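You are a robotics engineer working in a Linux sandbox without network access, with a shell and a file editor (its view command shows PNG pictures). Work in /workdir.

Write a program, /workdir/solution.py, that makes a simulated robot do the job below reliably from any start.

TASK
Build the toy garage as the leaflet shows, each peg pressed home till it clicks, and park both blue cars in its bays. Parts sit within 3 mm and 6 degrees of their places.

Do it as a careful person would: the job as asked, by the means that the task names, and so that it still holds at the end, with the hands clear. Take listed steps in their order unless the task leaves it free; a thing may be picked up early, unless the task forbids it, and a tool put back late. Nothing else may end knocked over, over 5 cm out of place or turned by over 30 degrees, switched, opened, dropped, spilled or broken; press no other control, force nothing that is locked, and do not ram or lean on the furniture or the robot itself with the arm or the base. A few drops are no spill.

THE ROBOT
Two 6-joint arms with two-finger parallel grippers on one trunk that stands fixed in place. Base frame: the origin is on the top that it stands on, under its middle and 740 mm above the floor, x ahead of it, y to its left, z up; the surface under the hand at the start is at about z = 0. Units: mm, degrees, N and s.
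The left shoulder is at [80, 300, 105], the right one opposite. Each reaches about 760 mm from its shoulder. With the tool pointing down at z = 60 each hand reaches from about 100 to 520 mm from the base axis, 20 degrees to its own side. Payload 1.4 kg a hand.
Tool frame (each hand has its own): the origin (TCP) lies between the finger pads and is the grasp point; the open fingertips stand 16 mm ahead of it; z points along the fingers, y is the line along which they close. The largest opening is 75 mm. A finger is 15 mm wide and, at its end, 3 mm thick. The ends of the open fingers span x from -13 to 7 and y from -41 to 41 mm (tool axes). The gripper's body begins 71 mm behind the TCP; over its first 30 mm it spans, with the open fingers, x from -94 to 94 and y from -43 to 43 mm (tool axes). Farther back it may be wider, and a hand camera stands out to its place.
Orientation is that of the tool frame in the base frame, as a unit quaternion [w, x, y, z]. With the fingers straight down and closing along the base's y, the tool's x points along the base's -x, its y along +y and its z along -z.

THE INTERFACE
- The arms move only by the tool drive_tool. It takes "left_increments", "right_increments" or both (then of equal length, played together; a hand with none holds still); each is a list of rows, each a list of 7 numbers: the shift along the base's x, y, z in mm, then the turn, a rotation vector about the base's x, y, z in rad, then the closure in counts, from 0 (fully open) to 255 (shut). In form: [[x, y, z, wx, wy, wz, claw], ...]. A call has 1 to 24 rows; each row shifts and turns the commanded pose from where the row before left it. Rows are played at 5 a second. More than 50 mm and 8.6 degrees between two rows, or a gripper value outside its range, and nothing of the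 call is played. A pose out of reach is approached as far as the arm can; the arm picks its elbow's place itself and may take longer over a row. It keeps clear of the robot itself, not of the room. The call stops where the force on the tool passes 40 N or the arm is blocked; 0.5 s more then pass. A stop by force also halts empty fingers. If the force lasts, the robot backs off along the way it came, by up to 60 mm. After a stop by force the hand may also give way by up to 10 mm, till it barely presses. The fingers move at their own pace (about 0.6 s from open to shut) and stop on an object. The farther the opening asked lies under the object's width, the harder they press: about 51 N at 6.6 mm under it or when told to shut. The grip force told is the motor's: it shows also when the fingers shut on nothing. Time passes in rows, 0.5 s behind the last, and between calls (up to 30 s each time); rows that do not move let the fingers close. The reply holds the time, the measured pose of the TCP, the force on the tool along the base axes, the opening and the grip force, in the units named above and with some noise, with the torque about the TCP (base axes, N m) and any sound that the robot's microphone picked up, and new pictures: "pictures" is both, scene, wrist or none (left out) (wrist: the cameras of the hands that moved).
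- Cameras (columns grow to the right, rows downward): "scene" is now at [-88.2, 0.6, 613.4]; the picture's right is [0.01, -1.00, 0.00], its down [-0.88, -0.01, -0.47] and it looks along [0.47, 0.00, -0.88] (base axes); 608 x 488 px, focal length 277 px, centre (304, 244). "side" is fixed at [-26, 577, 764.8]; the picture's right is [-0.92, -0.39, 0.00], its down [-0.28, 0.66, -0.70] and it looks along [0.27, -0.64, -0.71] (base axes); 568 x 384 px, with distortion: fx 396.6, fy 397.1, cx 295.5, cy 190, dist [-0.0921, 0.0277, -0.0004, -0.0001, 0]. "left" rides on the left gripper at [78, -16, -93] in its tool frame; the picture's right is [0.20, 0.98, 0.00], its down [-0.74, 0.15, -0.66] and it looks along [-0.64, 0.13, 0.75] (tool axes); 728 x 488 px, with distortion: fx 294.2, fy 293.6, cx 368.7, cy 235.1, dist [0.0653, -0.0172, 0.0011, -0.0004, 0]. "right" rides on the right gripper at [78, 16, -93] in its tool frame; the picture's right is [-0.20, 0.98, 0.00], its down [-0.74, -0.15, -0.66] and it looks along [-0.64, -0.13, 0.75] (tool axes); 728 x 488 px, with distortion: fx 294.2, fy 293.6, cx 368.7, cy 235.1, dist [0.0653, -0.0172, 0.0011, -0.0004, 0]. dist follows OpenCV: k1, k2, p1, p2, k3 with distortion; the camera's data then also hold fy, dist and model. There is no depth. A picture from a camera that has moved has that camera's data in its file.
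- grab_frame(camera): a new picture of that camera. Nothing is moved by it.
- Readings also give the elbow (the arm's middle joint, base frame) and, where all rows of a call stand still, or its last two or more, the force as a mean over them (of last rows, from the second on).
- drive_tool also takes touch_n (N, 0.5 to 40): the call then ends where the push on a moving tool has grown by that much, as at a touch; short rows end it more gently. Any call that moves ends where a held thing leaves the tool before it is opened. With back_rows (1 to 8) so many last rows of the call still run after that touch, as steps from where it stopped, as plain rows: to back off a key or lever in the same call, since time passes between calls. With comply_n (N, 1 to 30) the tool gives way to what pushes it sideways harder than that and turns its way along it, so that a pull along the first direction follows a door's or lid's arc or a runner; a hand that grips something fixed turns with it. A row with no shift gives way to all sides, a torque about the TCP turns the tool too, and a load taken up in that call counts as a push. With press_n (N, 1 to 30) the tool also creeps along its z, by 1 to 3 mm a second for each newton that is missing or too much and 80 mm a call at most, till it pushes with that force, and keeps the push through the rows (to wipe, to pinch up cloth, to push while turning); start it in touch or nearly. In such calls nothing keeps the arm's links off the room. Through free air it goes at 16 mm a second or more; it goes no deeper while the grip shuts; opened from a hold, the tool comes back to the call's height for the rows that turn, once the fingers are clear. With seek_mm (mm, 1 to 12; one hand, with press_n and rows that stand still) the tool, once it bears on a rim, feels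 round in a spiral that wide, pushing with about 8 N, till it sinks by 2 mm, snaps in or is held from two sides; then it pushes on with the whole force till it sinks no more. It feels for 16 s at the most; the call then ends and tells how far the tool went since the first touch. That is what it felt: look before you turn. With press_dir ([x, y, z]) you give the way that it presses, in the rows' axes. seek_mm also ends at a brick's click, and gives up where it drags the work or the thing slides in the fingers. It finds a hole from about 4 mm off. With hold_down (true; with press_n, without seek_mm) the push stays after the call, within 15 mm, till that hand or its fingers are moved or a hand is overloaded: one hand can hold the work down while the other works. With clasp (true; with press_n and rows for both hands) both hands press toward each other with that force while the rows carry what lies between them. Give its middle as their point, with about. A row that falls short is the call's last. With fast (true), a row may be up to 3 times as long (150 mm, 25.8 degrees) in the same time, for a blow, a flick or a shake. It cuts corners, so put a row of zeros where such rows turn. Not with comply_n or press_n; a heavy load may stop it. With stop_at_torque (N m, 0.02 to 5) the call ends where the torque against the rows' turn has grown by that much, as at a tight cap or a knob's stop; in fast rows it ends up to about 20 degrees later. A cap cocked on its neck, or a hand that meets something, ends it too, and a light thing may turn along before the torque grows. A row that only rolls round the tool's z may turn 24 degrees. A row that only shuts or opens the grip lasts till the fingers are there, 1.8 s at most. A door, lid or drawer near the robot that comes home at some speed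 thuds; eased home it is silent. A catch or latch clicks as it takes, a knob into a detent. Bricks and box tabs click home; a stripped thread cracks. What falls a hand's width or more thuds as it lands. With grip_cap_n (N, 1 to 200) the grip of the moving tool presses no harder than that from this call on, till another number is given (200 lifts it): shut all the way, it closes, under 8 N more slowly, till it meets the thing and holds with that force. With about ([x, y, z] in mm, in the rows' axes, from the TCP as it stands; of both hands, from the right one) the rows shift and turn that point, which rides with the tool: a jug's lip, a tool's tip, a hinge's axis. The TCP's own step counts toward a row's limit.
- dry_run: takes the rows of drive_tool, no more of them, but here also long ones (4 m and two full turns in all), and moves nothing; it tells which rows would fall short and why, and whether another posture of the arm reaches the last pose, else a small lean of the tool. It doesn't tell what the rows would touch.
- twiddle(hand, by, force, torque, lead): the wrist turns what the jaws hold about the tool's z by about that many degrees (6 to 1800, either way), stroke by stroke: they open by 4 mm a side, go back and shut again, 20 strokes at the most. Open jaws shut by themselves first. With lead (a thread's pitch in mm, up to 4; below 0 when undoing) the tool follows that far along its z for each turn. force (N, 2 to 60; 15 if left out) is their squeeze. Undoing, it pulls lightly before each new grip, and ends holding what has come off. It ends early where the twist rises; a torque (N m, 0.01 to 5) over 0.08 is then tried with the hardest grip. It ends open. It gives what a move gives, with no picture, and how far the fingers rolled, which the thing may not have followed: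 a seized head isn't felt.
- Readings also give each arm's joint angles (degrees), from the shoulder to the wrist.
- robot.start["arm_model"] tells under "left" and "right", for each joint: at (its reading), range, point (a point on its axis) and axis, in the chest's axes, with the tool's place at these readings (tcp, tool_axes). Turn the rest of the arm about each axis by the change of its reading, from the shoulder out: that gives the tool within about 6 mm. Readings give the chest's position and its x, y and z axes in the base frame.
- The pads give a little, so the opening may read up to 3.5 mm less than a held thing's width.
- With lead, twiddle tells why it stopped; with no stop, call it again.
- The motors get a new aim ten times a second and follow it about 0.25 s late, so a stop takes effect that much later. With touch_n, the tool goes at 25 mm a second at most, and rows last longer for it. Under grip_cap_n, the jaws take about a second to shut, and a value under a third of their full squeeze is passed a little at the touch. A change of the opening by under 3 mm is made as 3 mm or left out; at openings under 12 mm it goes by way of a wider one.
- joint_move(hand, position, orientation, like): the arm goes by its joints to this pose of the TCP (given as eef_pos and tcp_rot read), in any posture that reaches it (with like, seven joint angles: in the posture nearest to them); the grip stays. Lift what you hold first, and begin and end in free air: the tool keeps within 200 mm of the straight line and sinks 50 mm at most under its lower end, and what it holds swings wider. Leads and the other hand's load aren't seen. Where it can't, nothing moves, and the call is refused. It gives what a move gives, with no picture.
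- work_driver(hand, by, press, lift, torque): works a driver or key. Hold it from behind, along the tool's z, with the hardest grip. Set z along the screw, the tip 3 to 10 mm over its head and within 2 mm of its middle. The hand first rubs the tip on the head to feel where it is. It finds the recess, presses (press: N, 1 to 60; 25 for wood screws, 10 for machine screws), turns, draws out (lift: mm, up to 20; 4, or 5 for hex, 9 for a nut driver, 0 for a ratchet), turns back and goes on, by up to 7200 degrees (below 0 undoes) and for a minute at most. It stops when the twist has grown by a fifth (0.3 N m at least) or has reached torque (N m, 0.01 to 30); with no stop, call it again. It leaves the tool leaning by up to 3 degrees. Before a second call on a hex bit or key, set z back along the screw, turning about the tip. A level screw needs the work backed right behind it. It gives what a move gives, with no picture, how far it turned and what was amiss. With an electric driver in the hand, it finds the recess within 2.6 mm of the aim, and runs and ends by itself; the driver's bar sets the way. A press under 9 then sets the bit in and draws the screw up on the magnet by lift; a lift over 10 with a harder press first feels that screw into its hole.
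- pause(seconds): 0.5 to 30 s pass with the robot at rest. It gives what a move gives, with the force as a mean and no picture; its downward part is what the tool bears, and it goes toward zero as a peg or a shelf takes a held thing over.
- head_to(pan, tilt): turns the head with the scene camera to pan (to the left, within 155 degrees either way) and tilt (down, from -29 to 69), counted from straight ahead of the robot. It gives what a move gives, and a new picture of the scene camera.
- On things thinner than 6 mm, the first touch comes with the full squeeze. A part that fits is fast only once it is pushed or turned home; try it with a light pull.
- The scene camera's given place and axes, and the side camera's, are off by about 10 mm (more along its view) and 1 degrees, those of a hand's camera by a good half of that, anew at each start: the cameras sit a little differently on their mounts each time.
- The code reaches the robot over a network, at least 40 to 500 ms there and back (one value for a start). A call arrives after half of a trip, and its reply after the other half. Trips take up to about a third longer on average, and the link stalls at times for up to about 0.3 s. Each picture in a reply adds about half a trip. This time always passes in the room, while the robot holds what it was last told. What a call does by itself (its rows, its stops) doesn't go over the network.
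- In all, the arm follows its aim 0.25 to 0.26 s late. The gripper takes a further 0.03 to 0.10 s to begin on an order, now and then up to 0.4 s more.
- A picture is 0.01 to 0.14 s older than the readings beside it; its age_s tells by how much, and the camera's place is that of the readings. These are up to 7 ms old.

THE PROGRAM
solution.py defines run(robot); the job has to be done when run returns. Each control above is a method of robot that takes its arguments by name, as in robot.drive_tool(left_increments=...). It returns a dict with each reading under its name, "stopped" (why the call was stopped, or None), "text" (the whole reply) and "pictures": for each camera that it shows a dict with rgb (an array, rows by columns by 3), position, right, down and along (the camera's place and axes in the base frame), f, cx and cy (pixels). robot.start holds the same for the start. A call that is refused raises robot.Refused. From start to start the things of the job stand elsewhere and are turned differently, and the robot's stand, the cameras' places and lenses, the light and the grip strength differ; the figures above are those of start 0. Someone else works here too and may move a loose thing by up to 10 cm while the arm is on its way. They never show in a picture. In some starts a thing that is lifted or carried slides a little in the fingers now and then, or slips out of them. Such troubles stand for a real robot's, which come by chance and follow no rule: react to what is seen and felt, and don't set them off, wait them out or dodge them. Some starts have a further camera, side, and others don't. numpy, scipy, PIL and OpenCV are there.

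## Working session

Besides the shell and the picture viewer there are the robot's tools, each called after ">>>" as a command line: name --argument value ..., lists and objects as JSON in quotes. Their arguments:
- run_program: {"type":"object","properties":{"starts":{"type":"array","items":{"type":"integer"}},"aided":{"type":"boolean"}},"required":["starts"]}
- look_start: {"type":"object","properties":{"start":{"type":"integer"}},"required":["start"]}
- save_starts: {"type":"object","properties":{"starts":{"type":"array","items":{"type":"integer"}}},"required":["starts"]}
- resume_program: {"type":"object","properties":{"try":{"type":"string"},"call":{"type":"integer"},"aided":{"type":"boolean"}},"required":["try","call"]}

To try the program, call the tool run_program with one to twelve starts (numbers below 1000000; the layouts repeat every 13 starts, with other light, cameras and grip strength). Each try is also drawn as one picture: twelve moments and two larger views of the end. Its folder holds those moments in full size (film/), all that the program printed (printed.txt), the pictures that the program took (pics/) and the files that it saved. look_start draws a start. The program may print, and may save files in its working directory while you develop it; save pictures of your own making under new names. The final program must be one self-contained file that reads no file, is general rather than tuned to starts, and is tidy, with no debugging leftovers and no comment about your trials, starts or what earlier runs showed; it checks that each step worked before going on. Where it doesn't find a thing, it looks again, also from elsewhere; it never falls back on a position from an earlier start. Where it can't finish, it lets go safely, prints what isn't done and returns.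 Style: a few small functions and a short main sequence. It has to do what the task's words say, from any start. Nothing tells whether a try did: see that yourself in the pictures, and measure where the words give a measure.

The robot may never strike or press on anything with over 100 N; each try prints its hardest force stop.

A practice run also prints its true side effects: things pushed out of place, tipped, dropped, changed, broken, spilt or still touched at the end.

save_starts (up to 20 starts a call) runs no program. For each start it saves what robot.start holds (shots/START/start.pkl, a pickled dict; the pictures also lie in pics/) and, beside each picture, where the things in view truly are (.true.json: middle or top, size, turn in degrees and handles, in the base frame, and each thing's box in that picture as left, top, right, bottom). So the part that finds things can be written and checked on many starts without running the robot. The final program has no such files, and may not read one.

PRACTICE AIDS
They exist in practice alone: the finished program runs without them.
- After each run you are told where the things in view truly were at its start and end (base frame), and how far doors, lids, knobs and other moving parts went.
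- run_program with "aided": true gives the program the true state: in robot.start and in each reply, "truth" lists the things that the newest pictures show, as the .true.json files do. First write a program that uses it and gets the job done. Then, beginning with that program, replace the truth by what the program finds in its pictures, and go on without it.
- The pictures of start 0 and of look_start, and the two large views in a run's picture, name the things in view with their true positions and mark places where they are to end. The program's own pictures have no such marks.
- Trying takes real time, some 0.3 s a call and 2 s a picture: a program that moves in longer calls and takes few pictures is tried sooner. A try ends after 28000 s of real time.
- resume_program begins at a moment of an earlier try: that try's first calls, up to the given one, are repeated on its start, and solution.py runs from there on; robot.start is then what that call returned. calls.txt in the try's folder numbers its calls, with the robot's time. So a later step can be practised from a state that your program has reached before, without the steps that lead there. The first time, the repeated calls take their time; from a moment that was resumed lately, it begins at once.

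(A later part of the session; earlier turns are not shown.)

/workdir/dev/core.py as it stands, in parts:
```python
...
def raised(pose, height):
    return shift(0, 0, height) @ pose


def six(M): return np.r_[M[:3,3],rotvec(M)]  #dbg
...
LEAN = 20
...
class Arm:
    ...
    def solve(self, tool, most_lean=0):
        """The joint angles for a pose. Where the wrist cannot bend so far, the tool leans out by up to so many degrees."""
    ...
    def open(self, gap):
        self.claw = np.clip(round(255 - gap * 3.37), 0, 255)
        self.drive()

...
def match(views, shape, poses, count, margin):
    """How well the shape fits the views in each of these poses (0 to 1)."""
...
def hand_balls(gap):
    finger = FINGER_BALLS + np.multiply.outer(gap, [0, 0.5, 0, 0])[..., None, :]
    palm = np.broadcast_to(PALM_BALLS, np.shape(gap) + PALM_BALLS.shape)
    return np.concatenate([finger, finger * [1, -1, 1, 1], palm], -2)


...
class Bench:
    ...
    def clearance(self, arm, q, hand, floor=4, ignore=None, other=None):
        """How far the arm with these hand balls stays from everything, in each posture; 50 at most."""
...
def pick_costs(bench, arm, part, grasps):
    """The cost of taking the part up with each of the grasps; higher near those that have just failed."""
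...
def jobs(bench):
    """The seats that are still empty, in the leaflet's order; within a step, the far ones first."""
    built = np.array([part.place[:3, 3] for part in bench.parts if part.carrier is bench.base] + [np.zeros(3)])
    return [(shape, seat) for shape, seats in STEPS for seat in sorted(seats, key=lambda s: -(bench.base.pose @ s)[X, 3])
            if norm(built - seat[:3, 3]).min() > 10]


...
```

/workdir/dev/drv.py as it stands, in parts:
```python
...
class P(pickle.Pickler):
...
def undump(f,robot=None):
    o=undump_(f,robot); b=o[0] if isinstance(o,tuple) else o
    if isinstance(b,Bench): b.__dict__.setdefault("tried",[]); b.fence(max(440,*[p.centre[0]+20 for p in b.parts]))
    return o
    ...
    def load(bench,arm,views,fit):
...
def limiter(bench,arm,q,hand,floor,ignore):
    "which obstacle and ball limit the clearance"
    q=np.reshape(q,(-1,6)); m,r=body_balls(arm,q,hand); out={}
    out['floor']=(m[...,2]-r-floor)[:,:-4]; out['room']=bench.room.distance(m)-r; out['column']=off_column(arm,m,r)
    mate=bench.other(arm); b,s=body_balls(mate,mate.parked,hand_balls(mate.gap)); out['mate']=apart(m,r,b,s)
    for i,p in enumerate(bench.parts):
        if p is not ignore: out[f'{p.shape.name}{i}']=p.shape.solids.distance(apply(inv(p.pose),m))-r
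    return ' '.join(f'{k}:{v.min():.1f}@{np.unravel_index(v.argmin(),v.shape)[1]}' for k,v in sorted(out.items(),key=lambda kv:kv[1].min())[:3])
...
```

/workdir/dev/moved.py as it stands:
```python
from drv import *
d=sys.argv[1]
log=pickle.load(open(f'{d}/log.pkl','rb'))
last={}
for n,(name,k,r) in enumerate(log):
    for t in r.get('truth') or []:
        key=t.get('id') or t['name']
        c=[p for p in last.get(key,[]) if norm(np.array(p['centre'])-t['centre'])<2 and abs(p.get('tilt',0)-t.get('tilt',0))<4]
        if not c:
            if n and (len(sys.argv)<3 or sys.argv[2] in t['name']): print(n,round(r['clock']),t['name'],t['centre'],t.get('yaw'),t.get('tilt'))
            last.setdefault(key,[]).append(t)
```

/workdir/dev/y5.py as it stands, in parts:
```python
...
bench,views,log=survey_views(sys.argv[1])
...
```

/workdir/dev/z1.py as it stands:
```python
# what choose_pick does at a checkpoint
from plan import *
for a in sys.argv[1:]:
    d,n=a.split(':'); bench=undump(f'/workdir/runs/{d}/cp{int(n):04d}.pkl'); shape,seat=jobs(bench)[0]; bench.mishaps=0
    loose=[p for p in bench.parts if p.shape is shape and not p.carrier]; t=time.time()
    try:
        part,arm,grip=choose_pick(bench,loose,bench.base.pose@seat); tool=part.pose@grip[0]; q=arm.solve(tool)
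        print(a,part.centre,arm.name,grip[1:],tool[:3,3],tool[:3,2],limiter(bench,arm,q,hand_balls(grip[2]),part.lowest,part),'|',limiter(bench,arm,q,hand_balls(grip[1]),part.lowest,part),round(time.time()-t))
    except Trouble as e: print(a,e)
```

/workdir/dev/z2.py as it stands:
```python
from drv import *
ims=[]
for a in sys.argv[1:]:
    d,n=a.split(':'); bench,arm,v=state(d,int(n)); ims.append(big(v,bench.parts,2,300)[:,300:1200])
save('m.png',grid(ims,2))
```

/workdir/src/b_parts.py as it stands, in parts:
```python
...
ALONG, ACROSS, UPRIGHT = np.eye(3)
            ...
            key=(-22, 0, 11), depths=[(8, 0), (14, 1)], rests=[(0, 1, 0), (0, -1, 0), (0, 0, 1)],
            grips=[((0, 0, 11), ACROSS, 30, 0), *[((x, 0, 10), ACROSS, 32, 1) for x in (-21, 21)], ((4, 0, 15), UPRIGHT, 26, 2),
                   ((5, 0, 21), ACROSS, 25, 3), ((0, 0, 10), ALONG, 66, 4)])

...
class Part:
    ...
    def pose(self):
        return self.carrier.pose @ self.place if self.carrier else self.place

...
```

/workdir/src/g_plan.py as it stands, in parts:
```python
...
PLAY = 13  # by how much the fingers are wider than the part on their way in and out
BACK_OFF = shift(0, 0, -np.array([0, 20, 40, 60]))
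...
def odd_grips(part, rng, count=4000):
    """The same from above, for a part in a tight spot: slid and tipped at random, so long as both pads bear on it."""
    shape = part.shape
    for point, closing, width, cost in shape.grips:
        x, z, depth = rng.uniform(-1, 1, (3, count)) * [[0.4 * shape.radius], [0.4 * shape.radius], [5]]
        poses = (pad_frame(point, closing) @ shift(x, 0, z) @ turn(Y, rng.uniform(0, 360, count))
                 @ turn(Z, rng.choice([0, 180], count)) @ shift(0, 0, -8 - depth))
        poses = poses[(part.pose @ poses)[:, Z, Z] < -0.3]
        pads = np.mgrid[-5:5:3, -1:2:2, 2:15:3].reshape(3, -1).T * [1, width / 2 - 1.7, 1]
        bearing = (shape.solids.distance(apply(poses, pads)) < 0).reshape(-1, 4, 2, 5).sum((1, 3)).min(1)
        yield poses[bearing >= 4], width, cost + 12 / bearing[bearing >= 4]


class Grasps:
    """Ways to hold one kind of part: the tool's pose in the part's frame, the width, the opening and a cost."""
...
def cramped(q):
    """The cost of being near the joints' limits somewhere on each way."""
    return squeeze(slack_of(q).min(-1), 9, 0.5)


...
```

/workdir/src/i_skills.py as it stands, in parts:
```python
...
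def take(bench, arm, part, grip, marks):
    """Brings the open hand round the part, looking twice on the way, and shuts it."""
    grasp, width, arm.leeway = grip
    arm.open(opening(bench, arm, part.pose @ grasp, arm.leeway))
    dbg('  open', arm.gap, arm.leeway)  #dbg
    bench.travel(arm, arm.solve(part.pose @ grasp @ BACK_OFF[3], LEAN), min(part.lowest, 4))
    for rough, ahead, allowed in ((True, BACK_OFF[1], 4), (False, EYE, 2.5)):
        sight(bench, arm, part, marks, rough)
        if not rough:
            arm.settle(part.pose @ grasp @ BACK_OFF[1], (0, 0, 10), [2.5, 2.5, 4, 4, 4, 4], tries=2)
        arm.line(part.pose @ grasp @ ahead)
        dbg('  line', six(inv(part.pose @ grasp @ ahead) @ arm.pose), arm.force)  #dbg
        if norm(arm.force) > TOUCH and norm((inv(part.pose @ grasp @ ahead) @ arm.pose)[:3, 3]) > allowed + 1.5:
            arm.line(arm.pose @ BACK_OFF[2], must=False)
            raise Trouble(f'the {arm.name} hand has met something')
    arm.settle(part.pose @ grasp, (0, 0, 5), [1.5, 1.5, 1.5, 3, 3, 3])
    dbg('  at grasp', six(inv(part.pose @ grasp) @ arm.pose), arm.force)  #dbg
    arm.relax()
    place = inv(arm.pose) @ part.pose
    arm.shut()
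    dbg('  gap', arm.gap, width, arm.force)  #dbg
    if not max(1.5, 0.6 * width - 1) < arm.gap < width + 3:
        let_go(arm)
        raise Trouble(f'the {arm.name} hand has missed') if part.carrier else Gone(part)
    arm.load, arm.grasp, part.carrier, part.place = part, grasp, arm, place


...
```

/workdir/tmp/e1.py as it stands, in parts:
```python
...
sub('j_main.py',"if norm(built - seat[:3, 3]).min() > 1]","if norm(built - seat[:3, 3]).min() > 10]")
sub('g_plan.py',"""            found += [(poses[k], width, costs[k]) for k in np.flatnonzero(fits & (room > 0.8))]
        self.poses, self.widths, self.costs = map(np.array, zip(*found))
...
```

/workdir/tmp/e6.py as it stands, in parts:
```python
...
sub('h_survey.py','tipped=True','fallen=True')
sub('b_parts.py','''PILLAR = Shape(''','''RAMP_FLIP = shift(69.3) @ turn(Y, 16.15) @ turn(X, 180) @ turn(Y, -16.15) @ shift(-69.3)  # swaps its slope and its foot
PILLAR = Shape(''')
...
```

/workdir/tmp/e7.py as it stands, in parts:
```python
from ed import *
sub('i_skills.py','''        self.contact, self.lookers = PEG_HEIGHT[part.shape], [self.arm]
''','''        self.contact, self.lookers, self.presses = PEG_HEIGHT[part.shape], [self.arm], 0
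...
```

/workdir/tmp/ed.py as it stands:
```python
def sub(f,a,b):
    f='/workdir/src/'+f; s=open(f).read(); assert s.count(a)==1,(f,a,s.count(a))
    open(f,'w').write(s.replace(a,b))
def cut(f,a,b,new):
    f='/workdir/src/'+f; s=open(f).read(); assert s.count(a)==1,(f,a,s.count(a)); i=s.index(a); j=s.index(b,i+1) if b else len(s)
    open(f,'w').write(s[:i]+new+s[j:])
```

View /workdir/tmp/m.png

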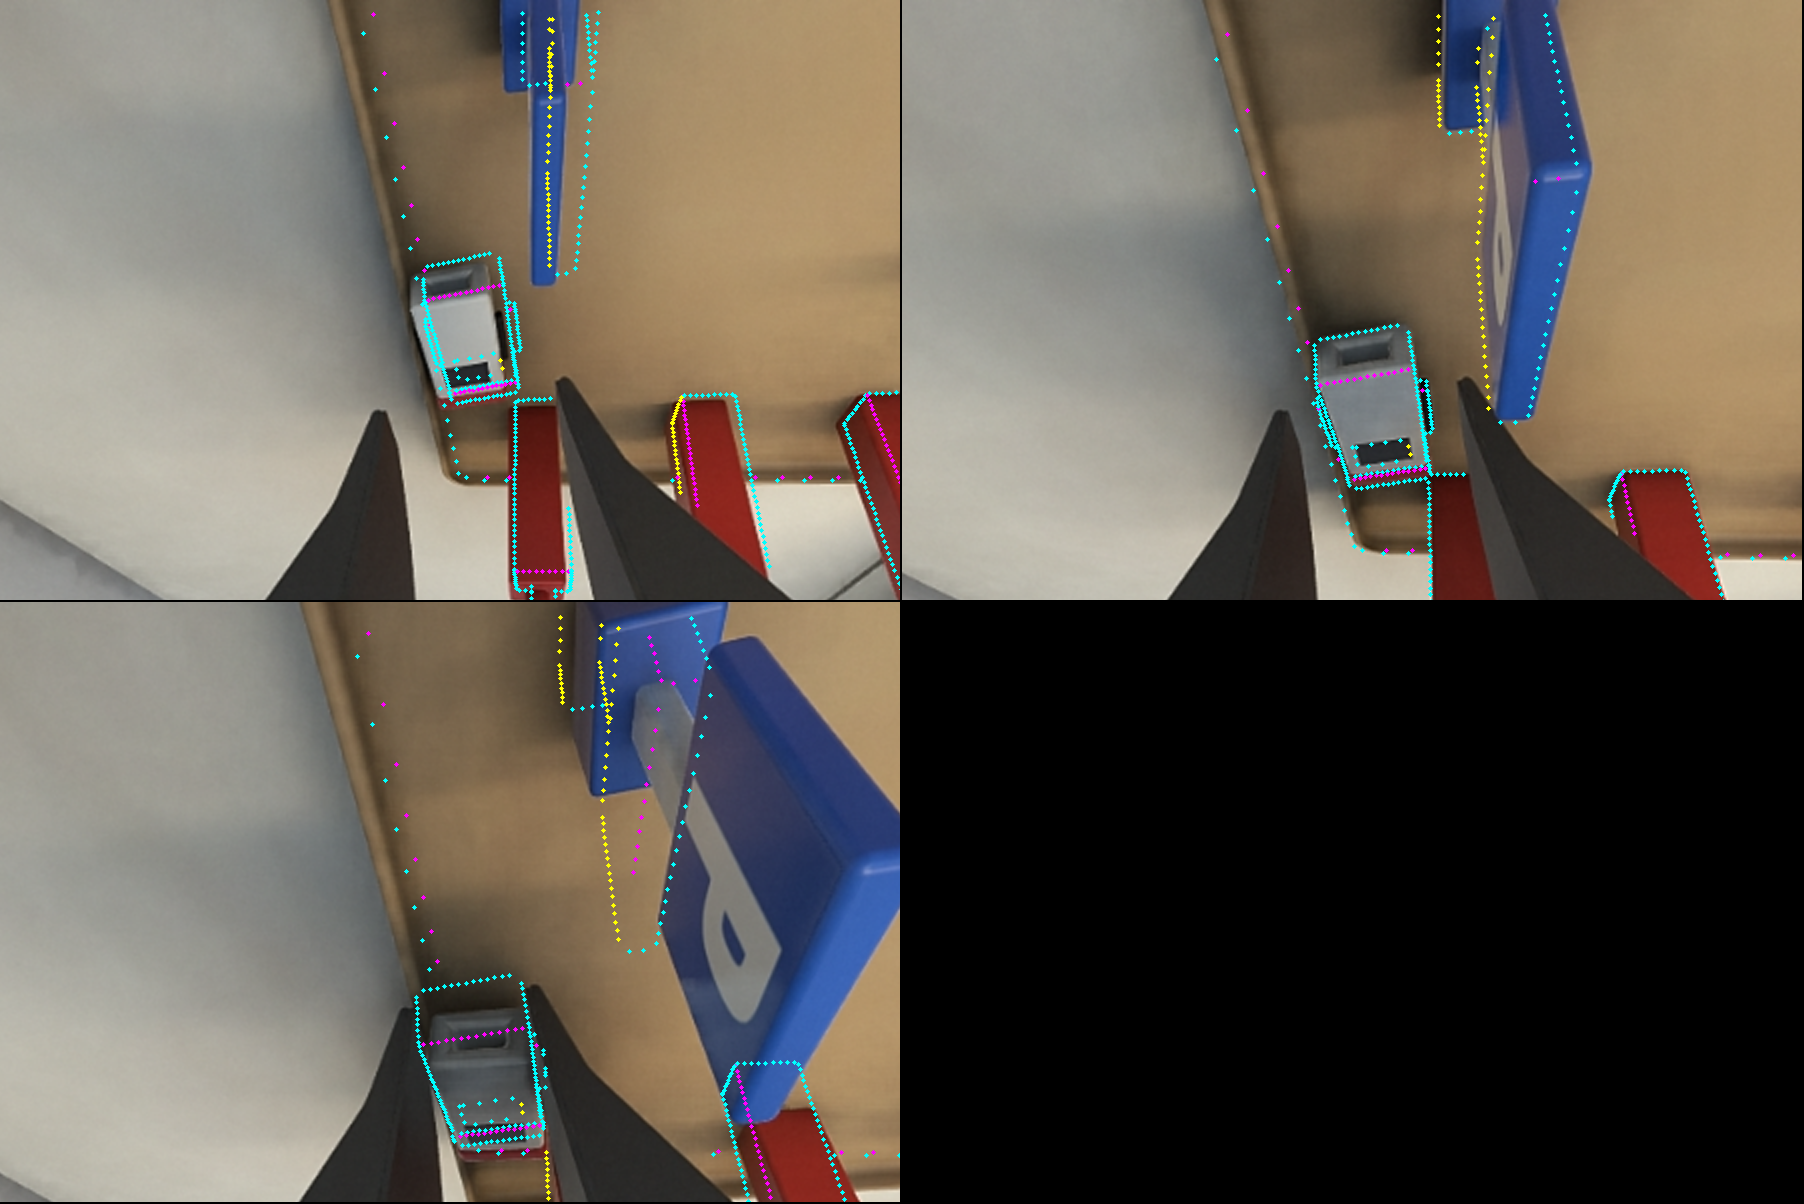

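```bash
cd /workdir/dev; cat > z3.py <<'EOF'
import glob,re,collections,numpy as np
R=collections.defaultdict(list)
for f in sorted(glob.glob('/workdir/runs/02[345]_start*/out.txt')):
    kind=None;ho=False
    for l in open(f):
        if l.startswith('pick'): kind=l.split()[1]; ho=False
        if l.startswith('hand over'): ho=True
        if l.startswith('  gap'):
            t=l.split(); R[kind,int(t[2]),ho].append((round(float(t[1])-int(t[2]),1),f.split('/')[3][2:]))
for k in sorted(R):
    v=sorted(R[k]); print(k,len(v),'med',v[len(v)//2][0],'low',[x[0] for x in v[:3]],'high',[x if x[0]>1 else x[0] for x in v[-4:]])
EOF
python z3.py; cat > z4.py <<'EOF'
# force change on lifting after each pick
from drv import *
import collections
R=collections.defaultdict(list)
for d in sorted(glob.glob('/workdir/runs/02[45]_start*')):
    log=pickle.load(open(d+'/log.pkl','rb')); L=open(d+'/out.txt').read().split('\n'); kind=None; armed=False
    for l in L:
        if l.startswith('pick'): kind=l.split()[1]; armed=True
        m=re.match(r' +\[(\d+)\] load (\w+)',l)
        if m and armed:
            armed=False; n=int(m[1]); a=m[2]; calls=[(i,log[i][2]) for i in range(n-6,n+1) if log[i][0]=='drive_tool']
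            F=[np.array(r[a+'_ft_force']) for i,r in calls]
            R[kind].append((round(float((F[-1]+F[-2])[2]/2-(F[-3]+F[-4])[2]/2),1),round(float(F[-1]+F[-2])[2]/2,1) if 0 else round(float((F[-1]+F[-2])[2]/2),1),d[-10:],n))
for k,v in R.items(): v.sort(); print(k,len(v),np.percentile([x[0] for x in v],[10,50,90]),np.percentile([x[1] for x in v],[0,10,50,90]),v[:3])
EOF
python z4.py
```

```text
('car', 25, False) 1 med 0.7 low [0.7] high [0.7]
('car', 30, False) 45 med 0.9 low [0.6, 0.7, 0.7] high [(1.1, '4_start37'), (1.1, '4_start37'), (1.1, '5_start31'), (1.1, '5_start50')]
('car', 30, True) 14 med 0.8 low [0.6, 0.6, 0.6] high [0.8, 1.0, (3.2, '5_start31'), (3.7, '3_start14')]
('car', 32, False) 1 med -1.2 low [-1.2] high [-1.2]
('car', 32, True) 16 med -1.2 low [-1.4, -1.4, -1.4] high [-1.0, -1.0, -0.9, (6.9, '3_start18')]
('car', 66, False) 3 med -1.5 low [-1.7, -1.5, -1.4] high [-1.7, -1.5, -1.4]
('deck', 10, False) 30 med -0.8 low [-0.8, -0.8, -0.8] high [-0.6, -0.6, -0.6, -0.6]
('deck', 10, True) 7 med -0.8 low [-0.8, -0.8, -0.8] high [-0.8, -0.6, -0.6, -0.6]
('lamp', 14, False) 52 med -0.7 low [-1.2, -1.1, -1.1] high [-0.6, -0.6, -0.5, -0.5]
('lamp', 15, True) 1 med -2.1 low [-2.1] high [-2.1]
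('pillar', 18, False) 124 med -0.9 low [-18.0, -1.2, -1.1] high [-0.6, -0.6, -0.6, -0.5]
('pillar', 18, True) 62 med -0.9 low [-1.1, -1.0, -1.0] high [-0.5, (1.2, '3_start16'), (3.8, '5_start41'), (7.5, '3_start15')]
('pump', 15, True) 2 med -0.4 low [-0.5, -0.4] high [-0.5, -0.4]
('pump', 16, False) 4 med -1.0 low [-1.6, -1.6, -1.0] high [-1.6, -1.6, -1.0, -0.8]
('pump', 16, True) 39 med -1.6 low [-1.7, -1.7, -1.7] high [-0.9, -0.9, -0.9, -0.9]
('pump', 22, False) 26 med -0.8 low [-1.2, -1.0, -0.9] high [-0.6, (1.8, '5_start41'), (3.4, '5_start33'), (3.9, '3_start14')]
('pump', 22, True) 8 med -0.9 low [-0.9, -0.9, -0.9] high [-0.9, -0.8, -0.7, -0.4]
('pump', 23, False) 12 med -1.0 low [-1.3, -1.2, -1.2] high [-1.0, -1.0, -0.9, -0.9]
('pump', 23, True) 2 med -1.0 low [-1.1, -1.0] high [-1.1, -1.0]
('pump', 27, False) 3 med -1.2 low [-1.3, -1.2, -1.1] high [-1.3, -1.2, -1.1]
('pump', 27, True) 21 med -1.1 low [-1.3, -1.2, -1.2] high [-1.0, -1.0, -1.0, -0.8]
('pump', 45, False) 17 med -0.8 low [-1.0, -1.0, -1.0] high [-0.8, -0.7, -0.7, -0.7]
('railing', 9, False) 9 med -0.7 low [-1.1, -0.9, -0.8] high [-0.6, -0.6, -0.5, -0.5]
('railing', 9, True) 35 med -0.9 low [-1.2, -1.1, -1.1] high [-0.5, -0.5, -0.5, -0.5]
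('railing', 24, False) 38 med -1.2 low [-1.4, -1.4, -1.4] high [-1.0, -0.9, -0.8, -0.8]
('railing', 24, True) 8 med -1.1 low [-1.2, -1.2, -1.2] high [-1.1, -1.1, -1.1, -0.9]
('ramp', 42, False) 9 med -10.1 low [-42.0, -10.3, -10.3] high [-10.0, -9.2, -2.0, -1.8]
('ramp', 42, True) 9 med -4.5 low [-9.1, -8.5, -7.6] high [-3.9, -1.5, -1.4, -1.0]
('ramp', 48, False) 25 med -0.7 low [-1.0, -1.0, -1.0] high [-0.4, -0.3, (1.1, '5_start31'), (1.7, '4_start31')]
('ramp', 48, True) 29 med -0.6 low [-1.0, -1.0, -0.8] high [(5.0, '3_start19'), (5.0, '3_start19'), (5.0, '3_start19'), (7.0, '3_start19')]
('sign', 4, False) 5 med -1.0 low [-1.0, -1.0, -1.0] high [-1.0, -1.0, -1.0, -0.9]
('sign', 4, True) 5 med -0.9 low [-0.9, -0.9, -0.9] high [-0.9, -0.9, -0.9, -0.9]
('sign', 13, False) 14 med -0.8 low [-1.1, -0.8, -0.8] high [-0.6, -0.5, (2.8, '3_start18'), (6.1, '3_start18')]
('sign', 13, True) 7 med -0.6 low [-1.0, -0.6, -0.6] high [-0.6, -0.5, -0.4, -0.3]
('sign', 28, False) 7 med -1.0 low [-1.1, -1.0, -1.0] high [-1.0, -1.0, -1.0, -0.8]
('sign', 28, True) 2 med -1.0 low [-1.1, -1.0] high [-1.1, -1.0]
pump 41 [-1.8 -1.1 -0.6] [-3.9 -1.6 -1.2 -0.7] [(-3.5, -3.9, '25_start41', 195), (-2.9, -2.0, '25_start40', 85), (-2.9, -1.7, '25_start36', 90)]
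pillar 83 [-2.18 -1.4  -0.6 ] [-2.   -1.68 -1.2  -0.6 ] [(-3.1, -1.9, '25_start36', 239), (-2.8, -0.3, '24_start28', 253), (-2.7, -2.0, '25_start32', 307)]
deck 19 [-2.54 -2.   -1.3 ] [-2.8 -2.4 -1.9 -1.2] [(-3.0, -2.4, '24_start29', 553), (-2.7, -2.4, '25_start33', 527), (-2.5, -2.2, '25_start32', 434)]
ramp 24 [-2.5  -1.75 -0.93] [-2.5  -2.   -1.5  -0.89] [(-2.7, -2.5, '25_start31', 602), (-2.6, -1.7, '24_start37', 572), (-2.5, -2.2, '24_start34', 595)]
sign 16 [-1.8  -1.35 -0.85] [-1.7 -1.6 -1.2 -0.8] [(-2.6, -1.2, '24_start33', 538), (-1.8, -1.6, '25_start31', 997), (-1.8, -1.6, '25_start33', 649)]
lamp 33 [-1.8 -1.3 -0.9] [-1.9 -1.6 -1.2 -0.8] [(-3.0, -0.9, '25_start33', 734), (-2.9, -1.4, '24_start33', 624), (-2.0, -1.5, '25_start36', 671)]
car 30 [-2.21 -1.5  -0.6 ] [-2.2  -1.9  -1.25 -0.9 ] [(-2.5, -1.7, '25_start51', 696), (-2.4, -2.0, '25_start51', 731), (-2.3, -1.4, '24_start26', 598)]
railing 29 [-2.   -1.3  -0.64] [-2.   -1.8  -1.4  -0.88] [(-2.2, -1.9, '24_start28', 745), (-2.1, -1.4, '24_start29', 1048), (-2.0, -1.6, '25_start40', 776)]
```

```bash
cd /workdir/tmp; cat > e2.py <<'EOF'
from ed import *
sub('i_skills.py',"< arm.gap < width + 3:","< arm.gap < width + 1:")
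sub('b_parts.py',"grips=[((0, 0, 11), ACROSS, 30, 0),","grips=[((0, 0, 11), ACROSS, 31, 0),")
sub('b_parts.py',"((5, 0, 21), ACROSS, 25, 3)","((5, 0, 21), ACROSS, 26, 3)")
sub('g_plan.py',"* [1, width / 2 - 1.7, 1]","* [1, 0.36 * width, 1]")
EOF
python e2.py; cd ..; python build.py; cd dev; python z1.py 025_start45:447; cat > z5.py <<'EOF'
from plan import *
d,n=sys.argv[1].split(':'); bench=undump(f'/workdir/runs/{d}/cp{int(n):04d}.pkl'); shape,seat=jobs(bench)[0]
part=next(p for p in bench.parts if p.shape is shape and not p.carrier); print(six(part.pose))
print([len(g[0]) for g in odd_grips(part,bench.rng)])
g=Grasps(shape,odd_grips(part,bench.rng),.6*PLAY); print(len(g.poses))
for arm in bench.arms:
    tools=part.pose@g.poses; strict=arm.solve(np.stack([tools,raised(tools,13)],1)); k=np.flatnonzero(np.isfinite(cramped(strict)))
    if len(k):
        q=arm.solve(np.concatenate([tools[k,None]@BACK_OFF,raised(tools[k],35)[:,None]],1),LEAN)
        room=bench.clearance(arm,np.nan_to_num(q),hand_balls(g.gaps[k])[:,None],part.lowest,part).min(1)
        for j in np.argsort(-room)[:6]: print('   ',k[j],room[j].round(1),g.poses[k[j]][:3,3].round(),tools[k[j]][:3,2].round(2),q[j,0].round(),limiter(bench,arm,q[j],hand_balls(g.gaps[k[j]]),part.lowest,part))
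EOF
python z5.py 025_start45:447; python z2.py 025_start45:446
```

```text
025_start45:447 [181.34 507.1   28.73] left (np.int64(42), np.float64(49.8)) [203.97 496.92  65.26] [ 0.05 -0.2  -0.98] tray16:43.3@0 floor:45.8@37 pillar4:57.7@99 | tray16:44.4@0 floor:45.8@37 pillar4:57.7@99 1
[222.32 505.85  28.8   68.19 -70.84 -70.2 ]
[0, 0, 0, 0, 572, 483]
66
    5 17.5 [11. 29. 18.] [-0.04  0.15 -0.99] [ 58.  -5. 123.  53.   6. -47.] deck1:17.5@99 pillar4:20.5@99 floor:37.3@35
    41 15.5 [13. 32. 17.] [-0.05  0.2  -0.98] [ 56.  -8. 124.  52.   9. -48.] deck1:15.5@99 pillar4:18.5@99 floor:40.2@35
    61 0.8 [13. 31. 17.] [-0.06  0.23 -0.97] [ 36. -17. 136.  52.  13. 111.] deck1:0.8@97 pillar4:2.5@72 pump10:35.8@97
    30 0.5 [11. 25. 18.] [-0.07  0.28 -0.96] [ 54. -10. 128.  48.  13. -50.] deck1:0.5@99 pillar4:2.5@99 floor:32.9@35
    55 -9.1 [13. 36. 17.] [-0.1   0.37 -0.92] [ 29. -18. 140.  49.  22. 105.] deck1:-9.1@97 pillar4:-5.7@72 pump10:28.4@73
    42 -11.1 [11. 31. 18.] [-0.1   0.4  -0.91] [ 29. -18. 141.  47.  23. 105.] deck1:-11.1@73 pillar4:-8.9@72 pump10:24.0@73Traceback (most recent call last):
  File "/workdir/dev/z2.py", line 4, in <module>
    d,n=a.split(':'); bench,arm,v=state(d,int(n)); ims.append(big(v,bench.parts,2,300)[:,300:1200])
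                                  ~~~~~^^^^^^^^^^
  File "/workdir/dev/drv.py", line 103, in state
    bench,name,_,_=undump(f'{d}/s{n:04d}.pkl',Fake(None)); arm=bench.arms[name=='right']; arm.picture['rgb']=pic_of(d,n-n0,name)
                   ~~~~~~^^^^^^^^^^^^^^^^^^^^^^^^^^^^^^^^
  File "/workdir/dev/drv.py", line 12, in undump
    o=undump_(f,robot); b=o[0] if isinstance(o,tuple) else o
  File "/workdir/dev/drv.py", line 18, in undump_
    return U(open(f,'rb')).load()
             ~~~~^^^^^^^^
FileNotFoundError: [Errno 2] No such file or directory: '/workdir/runs/025_start45/s0446.pkl'
```

```bash
cd /workdir/tmp; cat > e3.py <<'EOF'
from ed import *
sub('g_plan.py',"cost + 12 / bearing[bearing >= 4]","cost + 0.6 * shape.radius / bearing[bearing >= 4]")
EOF
python e3.py; cd ..; python build.py; cd dev; python z1.py 025_start45:447; cat y5.py; dev=1; grep -n "^[a-zA-Z]" ../runs/025_start31/out.txt | sed -n '/ramp/,$p' | head -50 | cut -c1-150
```

```text
025_start45:447 [181.34 507.1   28.73] left (np.int64(42), np.float64(49.8)) [203.97 496.92  65.26] [ 0.05 -0.2  -0.98] tray16:43.3@0 floor:45.8@37 pillar4:57.7@99 | tray16:44.4@0 floor:45.8@37 pillar4:57.7@99 1
from drv import *
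core.dbg=lambda *a:None
bench,views,log=survey_views(sys.argv[1])
old=[p for p in bench.parts if p.shape is RAMP][0]; bench.parts.remove(old)
T=[t for t in log[0][2]['truth'] if t['name']=='garage ramp']; print(T)
low, high = np.array([-60, bench.middle - 520]), np.array([520, bench.middle + 480])
others=[p for p in bench.parts if p.shape in (BASE,DECK)]
C=candidates(views,RAMP,low,high,2,others,6)
tp=truth_part(T[0]); tp.place=shift(-3,0,0)@tp.place; near=facing(views,tp); snap(near,tp,[5,5,3,0,0,5],5); C.append((match(near,RAMP,tp.pose[None],160,1.2)[0],tp))
for s,p in C:
    near=copies(facing(views,p)); pre=p.centre
    share,_=adjust(near,{p:LOOSE},bench.parts,slack=2*SLACK)[p]; ss=[Sighting(v,p,bench.parts,2) for v in near]
    print(round(s,2),pre.round(),p.centre.round(),rotvec(p.pose).round(),round(p.lowest,1),round(share,2),np.round(sum(x.closeness for x in ss)),round(match(near,RAMP,p.pose[None],160,1.2)[0],2),round(coverage(near,p),2))
ims=[crop(v,[old],old,2,(150,120)) for v in facing(views,old)]+[crop(v,[tp],old,2,(150,120)) for v in facing(views,old)]
save('m.png',grid(ims,len(ims)//2))
V=facing(views,old); save('m.png',grid([cv2.resize(np.dstack([v.colours[ORANGE]]*3),None,fx=.5,fy=.5) for v in V]+[cv2.resize(v.rgb,None,fx=.5,fy=.5) for v in V],len(V)))
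288:pick ramp [224.91 506.94  47.44] left (np.int64(48), np.int64(61)) [ 0.13  0.58 -0.81]
302:hand over 42 [-46.58  -1.46 105.84  41.33   5.85  36.7 ]
308:the right hand does not see what it is to take
312:hand over 42 [-37.23   6.74  94.55  51.11 -19.56  89.7 ]
320:the right hand does not see what it is to take
324:hand over 42 [-44.36  -8.23 112.27  46.72 -32.47  57.04]
330:the right hand does not see what it is to take
332:pick ramp [256.23 494.22  83.49] left (np.int64(48), np.int64(61)) [ 0.02 -0.   -1.  ]
339:a ramp is not where it was
345:pick ramp [312.19 476.77  65.95] left (np.int64(48), np.int64(61)) [-0.  0. -1.]
359:hand over 48 [ -9.41  -8.15 137.55 -16.07 -50.13 -86.52]
373:hand over 48 [ 33.7  -22.6  148.28 -37.02  26.15  96.87]
386:seat left [ 0.  0. -1.] [  -2.54    0.11   41.75 -179.99    0.04    0.36]
428:a ramp goes down without a click
432:pick ramp [279.96 514.79  15.69] left (np.int64(48), np.int64(61)) [-0.14  0.13 -0.98]
446:hand over 42 [-26.01   0.37 113.39  27.44 -27.5  -82.94]
460:hand over 48 [ 66.4   -3.45 113.36  33.25 -62.7  -98.42]
473:seat left [ 0.26  0.02 -0.97] [-25.67   0.3   43.27 178.25   0.08 -23.51]
515:a ramp goes down without a click
519:pick ramp [267.56 534.9   12.8 ] left (np.int64(48), np.int64(61)) [ 0.12  0.2  -0.97]
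533:hand over 42 [-41.29 -26.59 122.48  55.06 -15.36 -30.09]
547:hand over 48 [  7.85   4.88 108.81  57.2   52.07 104.02]
560:seat left [-0.    0.01 -1.  ] [ -3.4    0.12  42.55 179.69  -0.85   0.26]
588:pick sign [ 325.12 -193.33   34.67] left (np.int64(13), np.int64(26)) [ 0.5   0.01 -0.87]
601:seat left [ 0.01 -0.49 -0.87] [   0.34    5.5    24.76  110.48 -110.46   28.34]
618:pick lamp [396.84 -18.03  37.2 ] left (np.int64(14), np.int64(27)) [-0.   -0.26 -0.96]
631:seat left [ 0.03 -0.25 -0.97] [  0.83   0.4   22.91 177.39  -0.31 -22.45]
647:pick lamp [396.37 -76.53  36.5 ] left (np.int64(14), np.int64(27)) [-0.   -0.26 -0.97]
660:seat left [ 0.02 -0.2  -0.98] [ -0.45   3.24  23.42 121.11 120.93 -11.73]
688:pick car [235.16 -49.27  16.39] left (np.int64(30), np.int64(43)) [ 0.01 -0.   -1.  ]
702:hand over 32 [ -27.36   -2.46  106.14   45.99  -29.31 -101.44]
716:hand over 30 [ 45.07 -22.94 135.9   -9.83  20.39 -65.33]
726:the left hand has missed
730:hand over 30 [ 32.91 -22.   125.64  13.75  18.93 -50.52]
743:seat left [ 0.25  0.01 -0.97] [   4.73    0.22   24.41 -178.53    0.22   22.71]
767:pick car [ 239.85 -187.69   14.78] left (np.int64(66), np.int64(75)) [ 0.09 -0.48 -0.87]
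781:hand over 32 [-20.59 -14.28 146.83 -31.25 -46.05 -91.25]
795:hand over 30 [ 30.1    9.86 128.77 -63.03  54.02 100.46]
808:seat left [ 0.26  0.02 -0.97] [  5.47   0.24  26.14 178.41  -0.11 -23.21]
823:pick railing [289.99 -70.56  12.85] left (np.int64(9), np.int64(22)) [-0.02 -0.27 -0.96]
836:seat left [ 0.27  0.02 -0.96] [  3.     0.34  26.35 178.13   0.54 -24.35]
853:pick railing [338.03 -70.31  14.4 ] left (np.int64(9), np.int64(22)) [-0.   -0.27 -0.96]
866:seat left [ 0.26  0.02 -0.97] [  3.37   0.41  26.12 177.98   0.53 -23.74]
888:The garage is built and both cars are parked.
889:cpu 261.342605082 1394
```

```bash
cd /workdir/dev; cat > z6.py <<'EOF'
from plan import *
d,n=sys.argv[1].split(':'); bench=undump(f'/workdir/runs/{d}/cp{int(n):04d}.pkl'); shape,seat=jobs(bench)[0]; bench.mishaps=0
part=next(p for p in bench.parts if p.shape is shape and not p.carrier)
for cnt in (4000,4000,4000,20000):
  t=time.time(); g=Grasps(shape,odd_grips(part,bench.rng,cnt),.6*PLAY); print(len(g.poses))
  for arm in bench.arms[:1]:
    c=pick_costs(bench,arm,part,g)
    for k in np.argsort(c+g.costs)[:3]: print('  ',c[k].round(1),g.costs[k].round(1),g.poses[k][:3,3].round(),g.poses[k][:3,2].round(2),round(time.time()-t,1))
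EOF
python z6.py 025_start45:447; python y5.py 025_start31
```

```text
57
   1.3 12.5 [10. 37. 18.] [-0.19 -0.98  0.05] 0.1
   1.1 12.7 [ 9. 34. 18.] [ 0.08 -1.   -0.02] 0.1
   1.2 12.9 [ 7. 36. 19.] [-0.05 -1.    0.01] 0.1
55
   1.3 12.5 [13. 31. 17.] [-0.23 -0.97  0.07] 0.1
   1.3 12.5 [13. 32. 17.] [-0.2  -0.98  0.06] 0.1
   1.2 12.9 [ 8. 34. 19.] [-0.02 -1.    0.01] 0.1
60
   1.2 12.6 [11. 36. 18.] [-0.06 -1.    0.02] 0.1
   1.2 12.7 [11. 36. 18.] [-0.19 -0.98  0.05] 0.1
   1.3 12.6 [12. 31. 17.] [-0.25 -0.97  0.07] 0.1
278
   1.5 8.9 [12. 33. 17.] [-0.3  -0.95  0.09] 0.7
   1.1 10.2 [10. 36. 18.] [ 0.23 -0.97 -0.07] 0.7
   1.2 12.5 [13. 33. 17.] [ 0.02 -1.   -0.01] 0.7
[{'name': 'garage ramp', 'centre': [228.0, 510.0, 45.0], 'size': [121.0, 48.0, 82.0], 'yaw': -85.0, 'tilt': 0, 'foot_top_z': [4.0, 86.0]}]
0.67 [222. 531.  59.] [224. 532.  59.] [127.  -3. 127.] -1.3 0.12 [182. 472.] 0.04 0.41
0.67 [223. 540.  55.] [224. 540.  55.] [-127.    0. -128.] -5.5 0.29 [213. 516.] 0.04 0.42
0.65 [221. 554.  65.] [221. 554.  64.] [-127.   -1. -127.] 3.7 0.22 [236. 653.] 0.66 0.39
0.65 [212. 547.  44.] [213. 549.  44.] [-61. -73. -65.] -18.1 0.28 [197. 508.] 0.07 0.55
0.64 [229. 548.  56.] [229. 548.  56.] [-63. -73. -63.] -4.6 0.25 [152. 494.] 0.23 0.57
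0.63 [229. 548.  57.] [228. 548.  56.] [-62. -74. -63.] -5.0 0.24 [153. 493.] 0.33 0.58
0.34 [225. 510.  45.] [225. 513.  43.] [  2.  -2. -86.] 0.9 0.66 [457. 633.] 0.49 0.91
```

View /workdir/tmp/m.png

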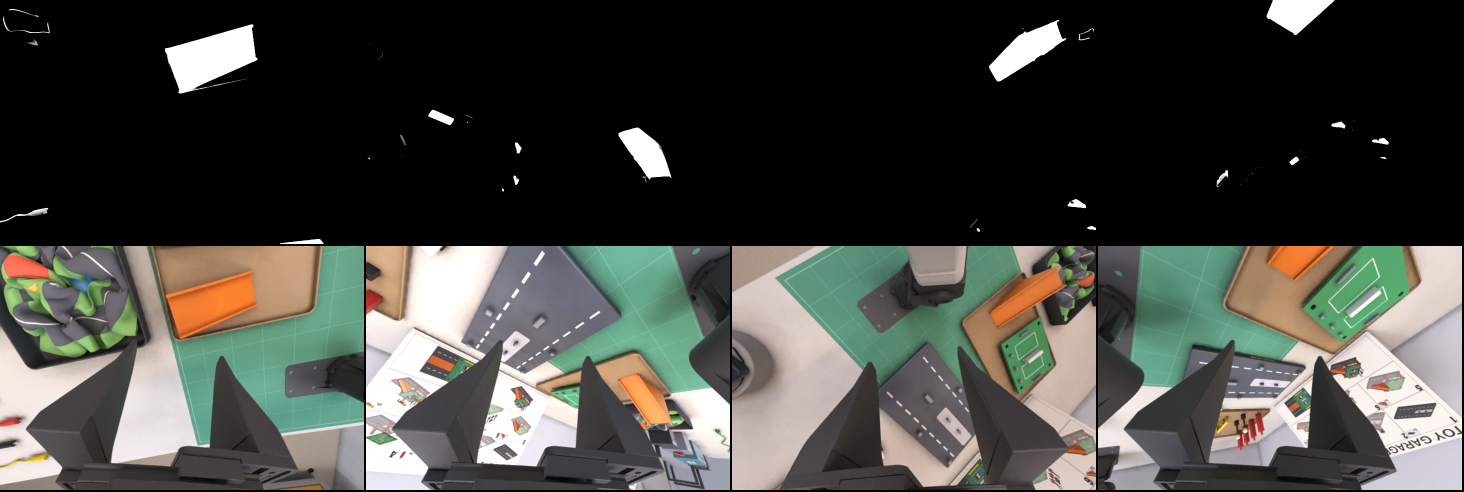

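```bash
cd /workdir/dev; grep -n "search\|checkpoint.*ramp\|checkpoint.*pump" ../runs/025_start31/out.txt | cut -c1-110; python moved.py ../runs/025_start31 "garage ramp" | awk '{print}' | cut -c1-80 | tail -62 | awk '$NF!=p || NR%4==0 {print} {p=$NF}' | head -50; cat y6.py y7.py; grep -n "def truth_part" -A16 dv.py
```

```text
1:  search [ 140.   -261.45   15.  ] 1 {'ramp': 1} 0
2:  search [ 20.   -61.45  15.  ] 1 {'ramp': 1} 0
3:  search [20.   58.55 15.  ] 1 {'ramp': 1} 0
4:  search [-20.   -21.45  15.  ] 1 {'ramp': 1} 0
5:  search [100.   298.55  15.  ] 1 {'ramp': 1} 0
8:== checkpoint 97 pump cpu 60 clock 238.7
51:== checkpoint 157 pump cpu 86 clock 376.9
287:== checkpoint 491 ramp cpu 129 clock 988.5
309:== checkpoint 525 ramp cpu 136 clock 1057.6
321:== checkpoint 540 ramp cpu 138 clock 1086.7
331:== checkpoint 558 ramp cpu 141 clock 1122.0
340:  search [260.   498.55  15.  ] 1 {'ramp': 1} 0
341:  search [287.66 474.58  64.26] 1 {'ramp': 1} 1
342:  search [287.49 474.47  64.66] 1 {'ramp': 1} 1
343:  search [310.48 484.99  59.84] 1 {'ramp': 1} 1
344:== checkpoint 585 ramp cpu 153 clock 1181.0
429:  search [300.   498.55  15.  ] 1 {'ramp': 1} 0
430:  search [286.3  508.53  51.6 ] 1 {'ramp': 1} 1
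431:== checkpoint 729 ramp cpu 173 clock 1451.3
516:  search [300.   538.55  15.  ] 1 {'ramp': 1} 0
517:  search [340.   458.55  15.  ] 1 {'ramp': 1} 0
518:== checkpoint 877 ramp cpu 195 clock 1729.5
552 1113 garage ramp [260.0, 487.0, 98.0] 144.0 61
556 1117 garage ramp [266.0, 490.0, 77.0] 135.0 66
558 1122 garage ramp [289.0, 472.0, 65.0] -47.0 90
604 1222 garage ramp [396.0, 136.0, 230.0] 131.0 74
606 1225 garage ramp [386.0, 91.0, 187.0] 118.0 103
630 1273 garage ramp [344.0, 10.0, 232.0] 0.0 93
632 1275 garage ramp [343.0, 7.0, 236.0] 0.0 88
657 1324 garage ramp [199.0, 52.0, 165.0] 168.0 53
659 1328 garage ramp [222.0, 194.0, 90.0] -176.0 2
667 1344 garage ramp [233.0, 194.0, 69.0] -176.0 1
671 1352 garage ramp [237.0, 193.0, 68.0] -176.0 1
674 1359 garage ramp [235.0, 192.0, 59.0] -176.0 2
676 1361 garage ramp [233.0, 193.0, 57.0] -176.0 1
705 1403 garage ramp [235.0, 192.0, 92.0] -176.0 1
709 1417 garage ramp [280.0, 497.0, 114.0] -30.0 6
711 1419 garage ramp [282.0, 499.0, 76.0] -30.0 2
713 1422 garage ramp [288.0, 499.0, 63.0] -29.0 1
714 1423 garage ramp [289.0, 501.0, 60.0] -29.0 1
716 1426 garage ramp [290.0, 502.0, 54.0] -29.0 0
719 1430 garage ramp [287.0, 506.0, 52.0] -32.0 7
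746 1485 garage ramp [288.0, 507.0, 84.0] -32.0 7
749 1493 garage ramp [316.0, 17.0, 221.0] -156.0 57
751 1495 garage ramp [327.0, 11.0, 178.0] -153.0 53
773 1539 garage ramp [367.0, -79.0, 182.0] -103.0 142
775 1541 garage ramp [364.0, -82.0, 215.0] -111.0 131
802 1597 garage ramp [233.0, 179.0, 73.0] -176.0 148
811 1615 garage ramp [254.0, 194.0, 34.0] -176.0 147
819 1631 garage ramp [251.0, 194.0, 26.0] -177.0 149
821 1633 garage ramp [251.0, 194.0, 23.0] -176.0 147
822 1634 garage ramp [249.0, 195.0, 20.0] -177.0 148
834 1651 garage ramp [255.0, 192.0, 33.0] -176.0 147
850 1674 garage ramp [250.0, 194.0, 36.0] -176.0 148
857 1692 garage ramp [280.0, 478.0, 124.0] -50.0 141
859 1695 garage ramp [259.0, 524.0, 47.0] -39.0 148
860 1697 garage ramp [267.0, 531.0, 33.0] -38.0 148
864 1703 garage ramp [268.0, 531.0, 17.0] -38.0 148
893 1762 garage ramp [267.0, 531.0, 44.0] -30.0 146
896 1770 garage ramp [215.0, 89.0, 137.0] -26.0 153
912 1798 garage ramp [215.0, 88.0, 135.0] -26.0 153
917 1810 garage ramp [345.0, -84.0, 188.0] -111.0 76
939 1845 garage ramp [346.0, -84.0, 190.0] -111.0 77
945 1860 garage ramp [215.0, 186.0, 77.0] -177.0 0
952 1873 garage ramp [217.0, 187.0, 78.0] -177.0 0
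from drv import *
core.dbg=lambda *a:None
for d in sys.argv[1:]:
    bench,views,log=survey_views(d); old=[p for p in bench.parts if p.shape not in TRAYS]; bench.parts=[bench.base]
    low, high = np.array([-60, bench.middle - 520]), np.array([520, bench.middle + 480]); t=time.time()
    for shape in missing(bench): spot(bench, views, shape, low, high, [14 if shape is DECK else 2])
    out=[]
    for p in bench.parts[1:]:
        e=min(distance_between(p.shape,p.pose,o.pose[None])[0] for o in old if o.shape is p.shape)
        out.append(f'{p.shape.name[:3]}{p.quality[4]*100:.0f}'+(f'(!{e:.0f})' if e>4 else ''))
    print(d,' '.join(out),[s.name for s in missing(bench)],round(time.time()-t),flush=True)
# leaning parts: tilt the world about a part and try to find it
from drv import *
core.dbg=lambda *a:None
r=np.random.default_rng(1); tot={}
for d in sys.argv[1:]:
    bench,views,log=survey_views(d); old=list(bench.parts); out=[]
    for p in [next(p for p in old if p.shape is s) for s in (PUMP,PILLAR,RAMP,SIGN,LAMP,CAR,RAIL)]:
        for a in bench.arms: a.drift=EYE
        for v in views: v.place()
        V=facing(views,p,3)
        for tilt in (0,12,25):
            az=turn(Z,r.uniform(0,360)); M=shift(*p.centre)@az@turn(X,tilt)@inv(az)@shift(*-p.centre)
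            M=shift(0,0,p.lowest-apply(M@p.pose,p.shape.corners)[:,2].min())@M
            for a in bench.arms: a.drift=M
            for v in V: v.place()
            bench.parts=[Part(o.shape,M@o.pose) for o in old if o is not p and o.shape not in TRAYS]; n=len(bench.parts); t=time.time()
            c=apply(M,p.centre)[:2]; kw=dict(fallen=True) if os.environ.get('T') else {}
            db=spot(bench,V,p.shape,c-60,c+60,[2],**kw)
            e=distance_between(p.shape,bench.parts[-1].pose,(M@p.pose)[None])[0] if len(bench.parts)>n else None
            k='miss' if e is None else 'ok' if e<5 else 'bad'; tot[tilt,k]=tot.get((tilt,k),0)+1
            out.append((p.shape.name[:3] if not tilt else '')+(' -' if e is None else f' {e:.0f}')+('?' if db else ''))
    print(d,' '.join(out),round(time.time()-t,1),flush=True)
print(sorted(tot.items()))
24:def truth_part(t,sg=1):
25-    S=KINDS[t['name']]; return Part(S,shift(*t['centre'])@turn(Z,t['yaw'])@turn(X,sg*t['tilt'])@shift(*-S.centre))
26-def six(M): return np.r_[M[:3,3],rotvec(M)]
27-class Spy:
28-    """Wraps the robot; logs each call."""
29-    def __init__(s,robot,keep=True):
30-        s.r=robot; s.start=robot.start; s.Refused=robot.Refused; s.log=[('start',{},robot.start)]; s.keep=keep; s.n=0; s.truth=robot.start.get('truth'); s.last=robot.start
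31-    def __getattr__(s,name):
32-        f=getattr(s.r,name)
33-        def g(**k):
34-            r=f(**k); s.n+=1
35-            if name=='dry_run': s.log.append((name,{},dict(text=r['text'],pictures={}))); return r
36-            s.last=r
37-            if r.get('truth'): s.truth=r['truth']
38-            s.log.append((name,k,r if s.keep else dict(r,pictures={c:dict(p,rgb=None) for c,p in r['pictures'].items()}))); return r
39-        return g
40-class Replay:
```

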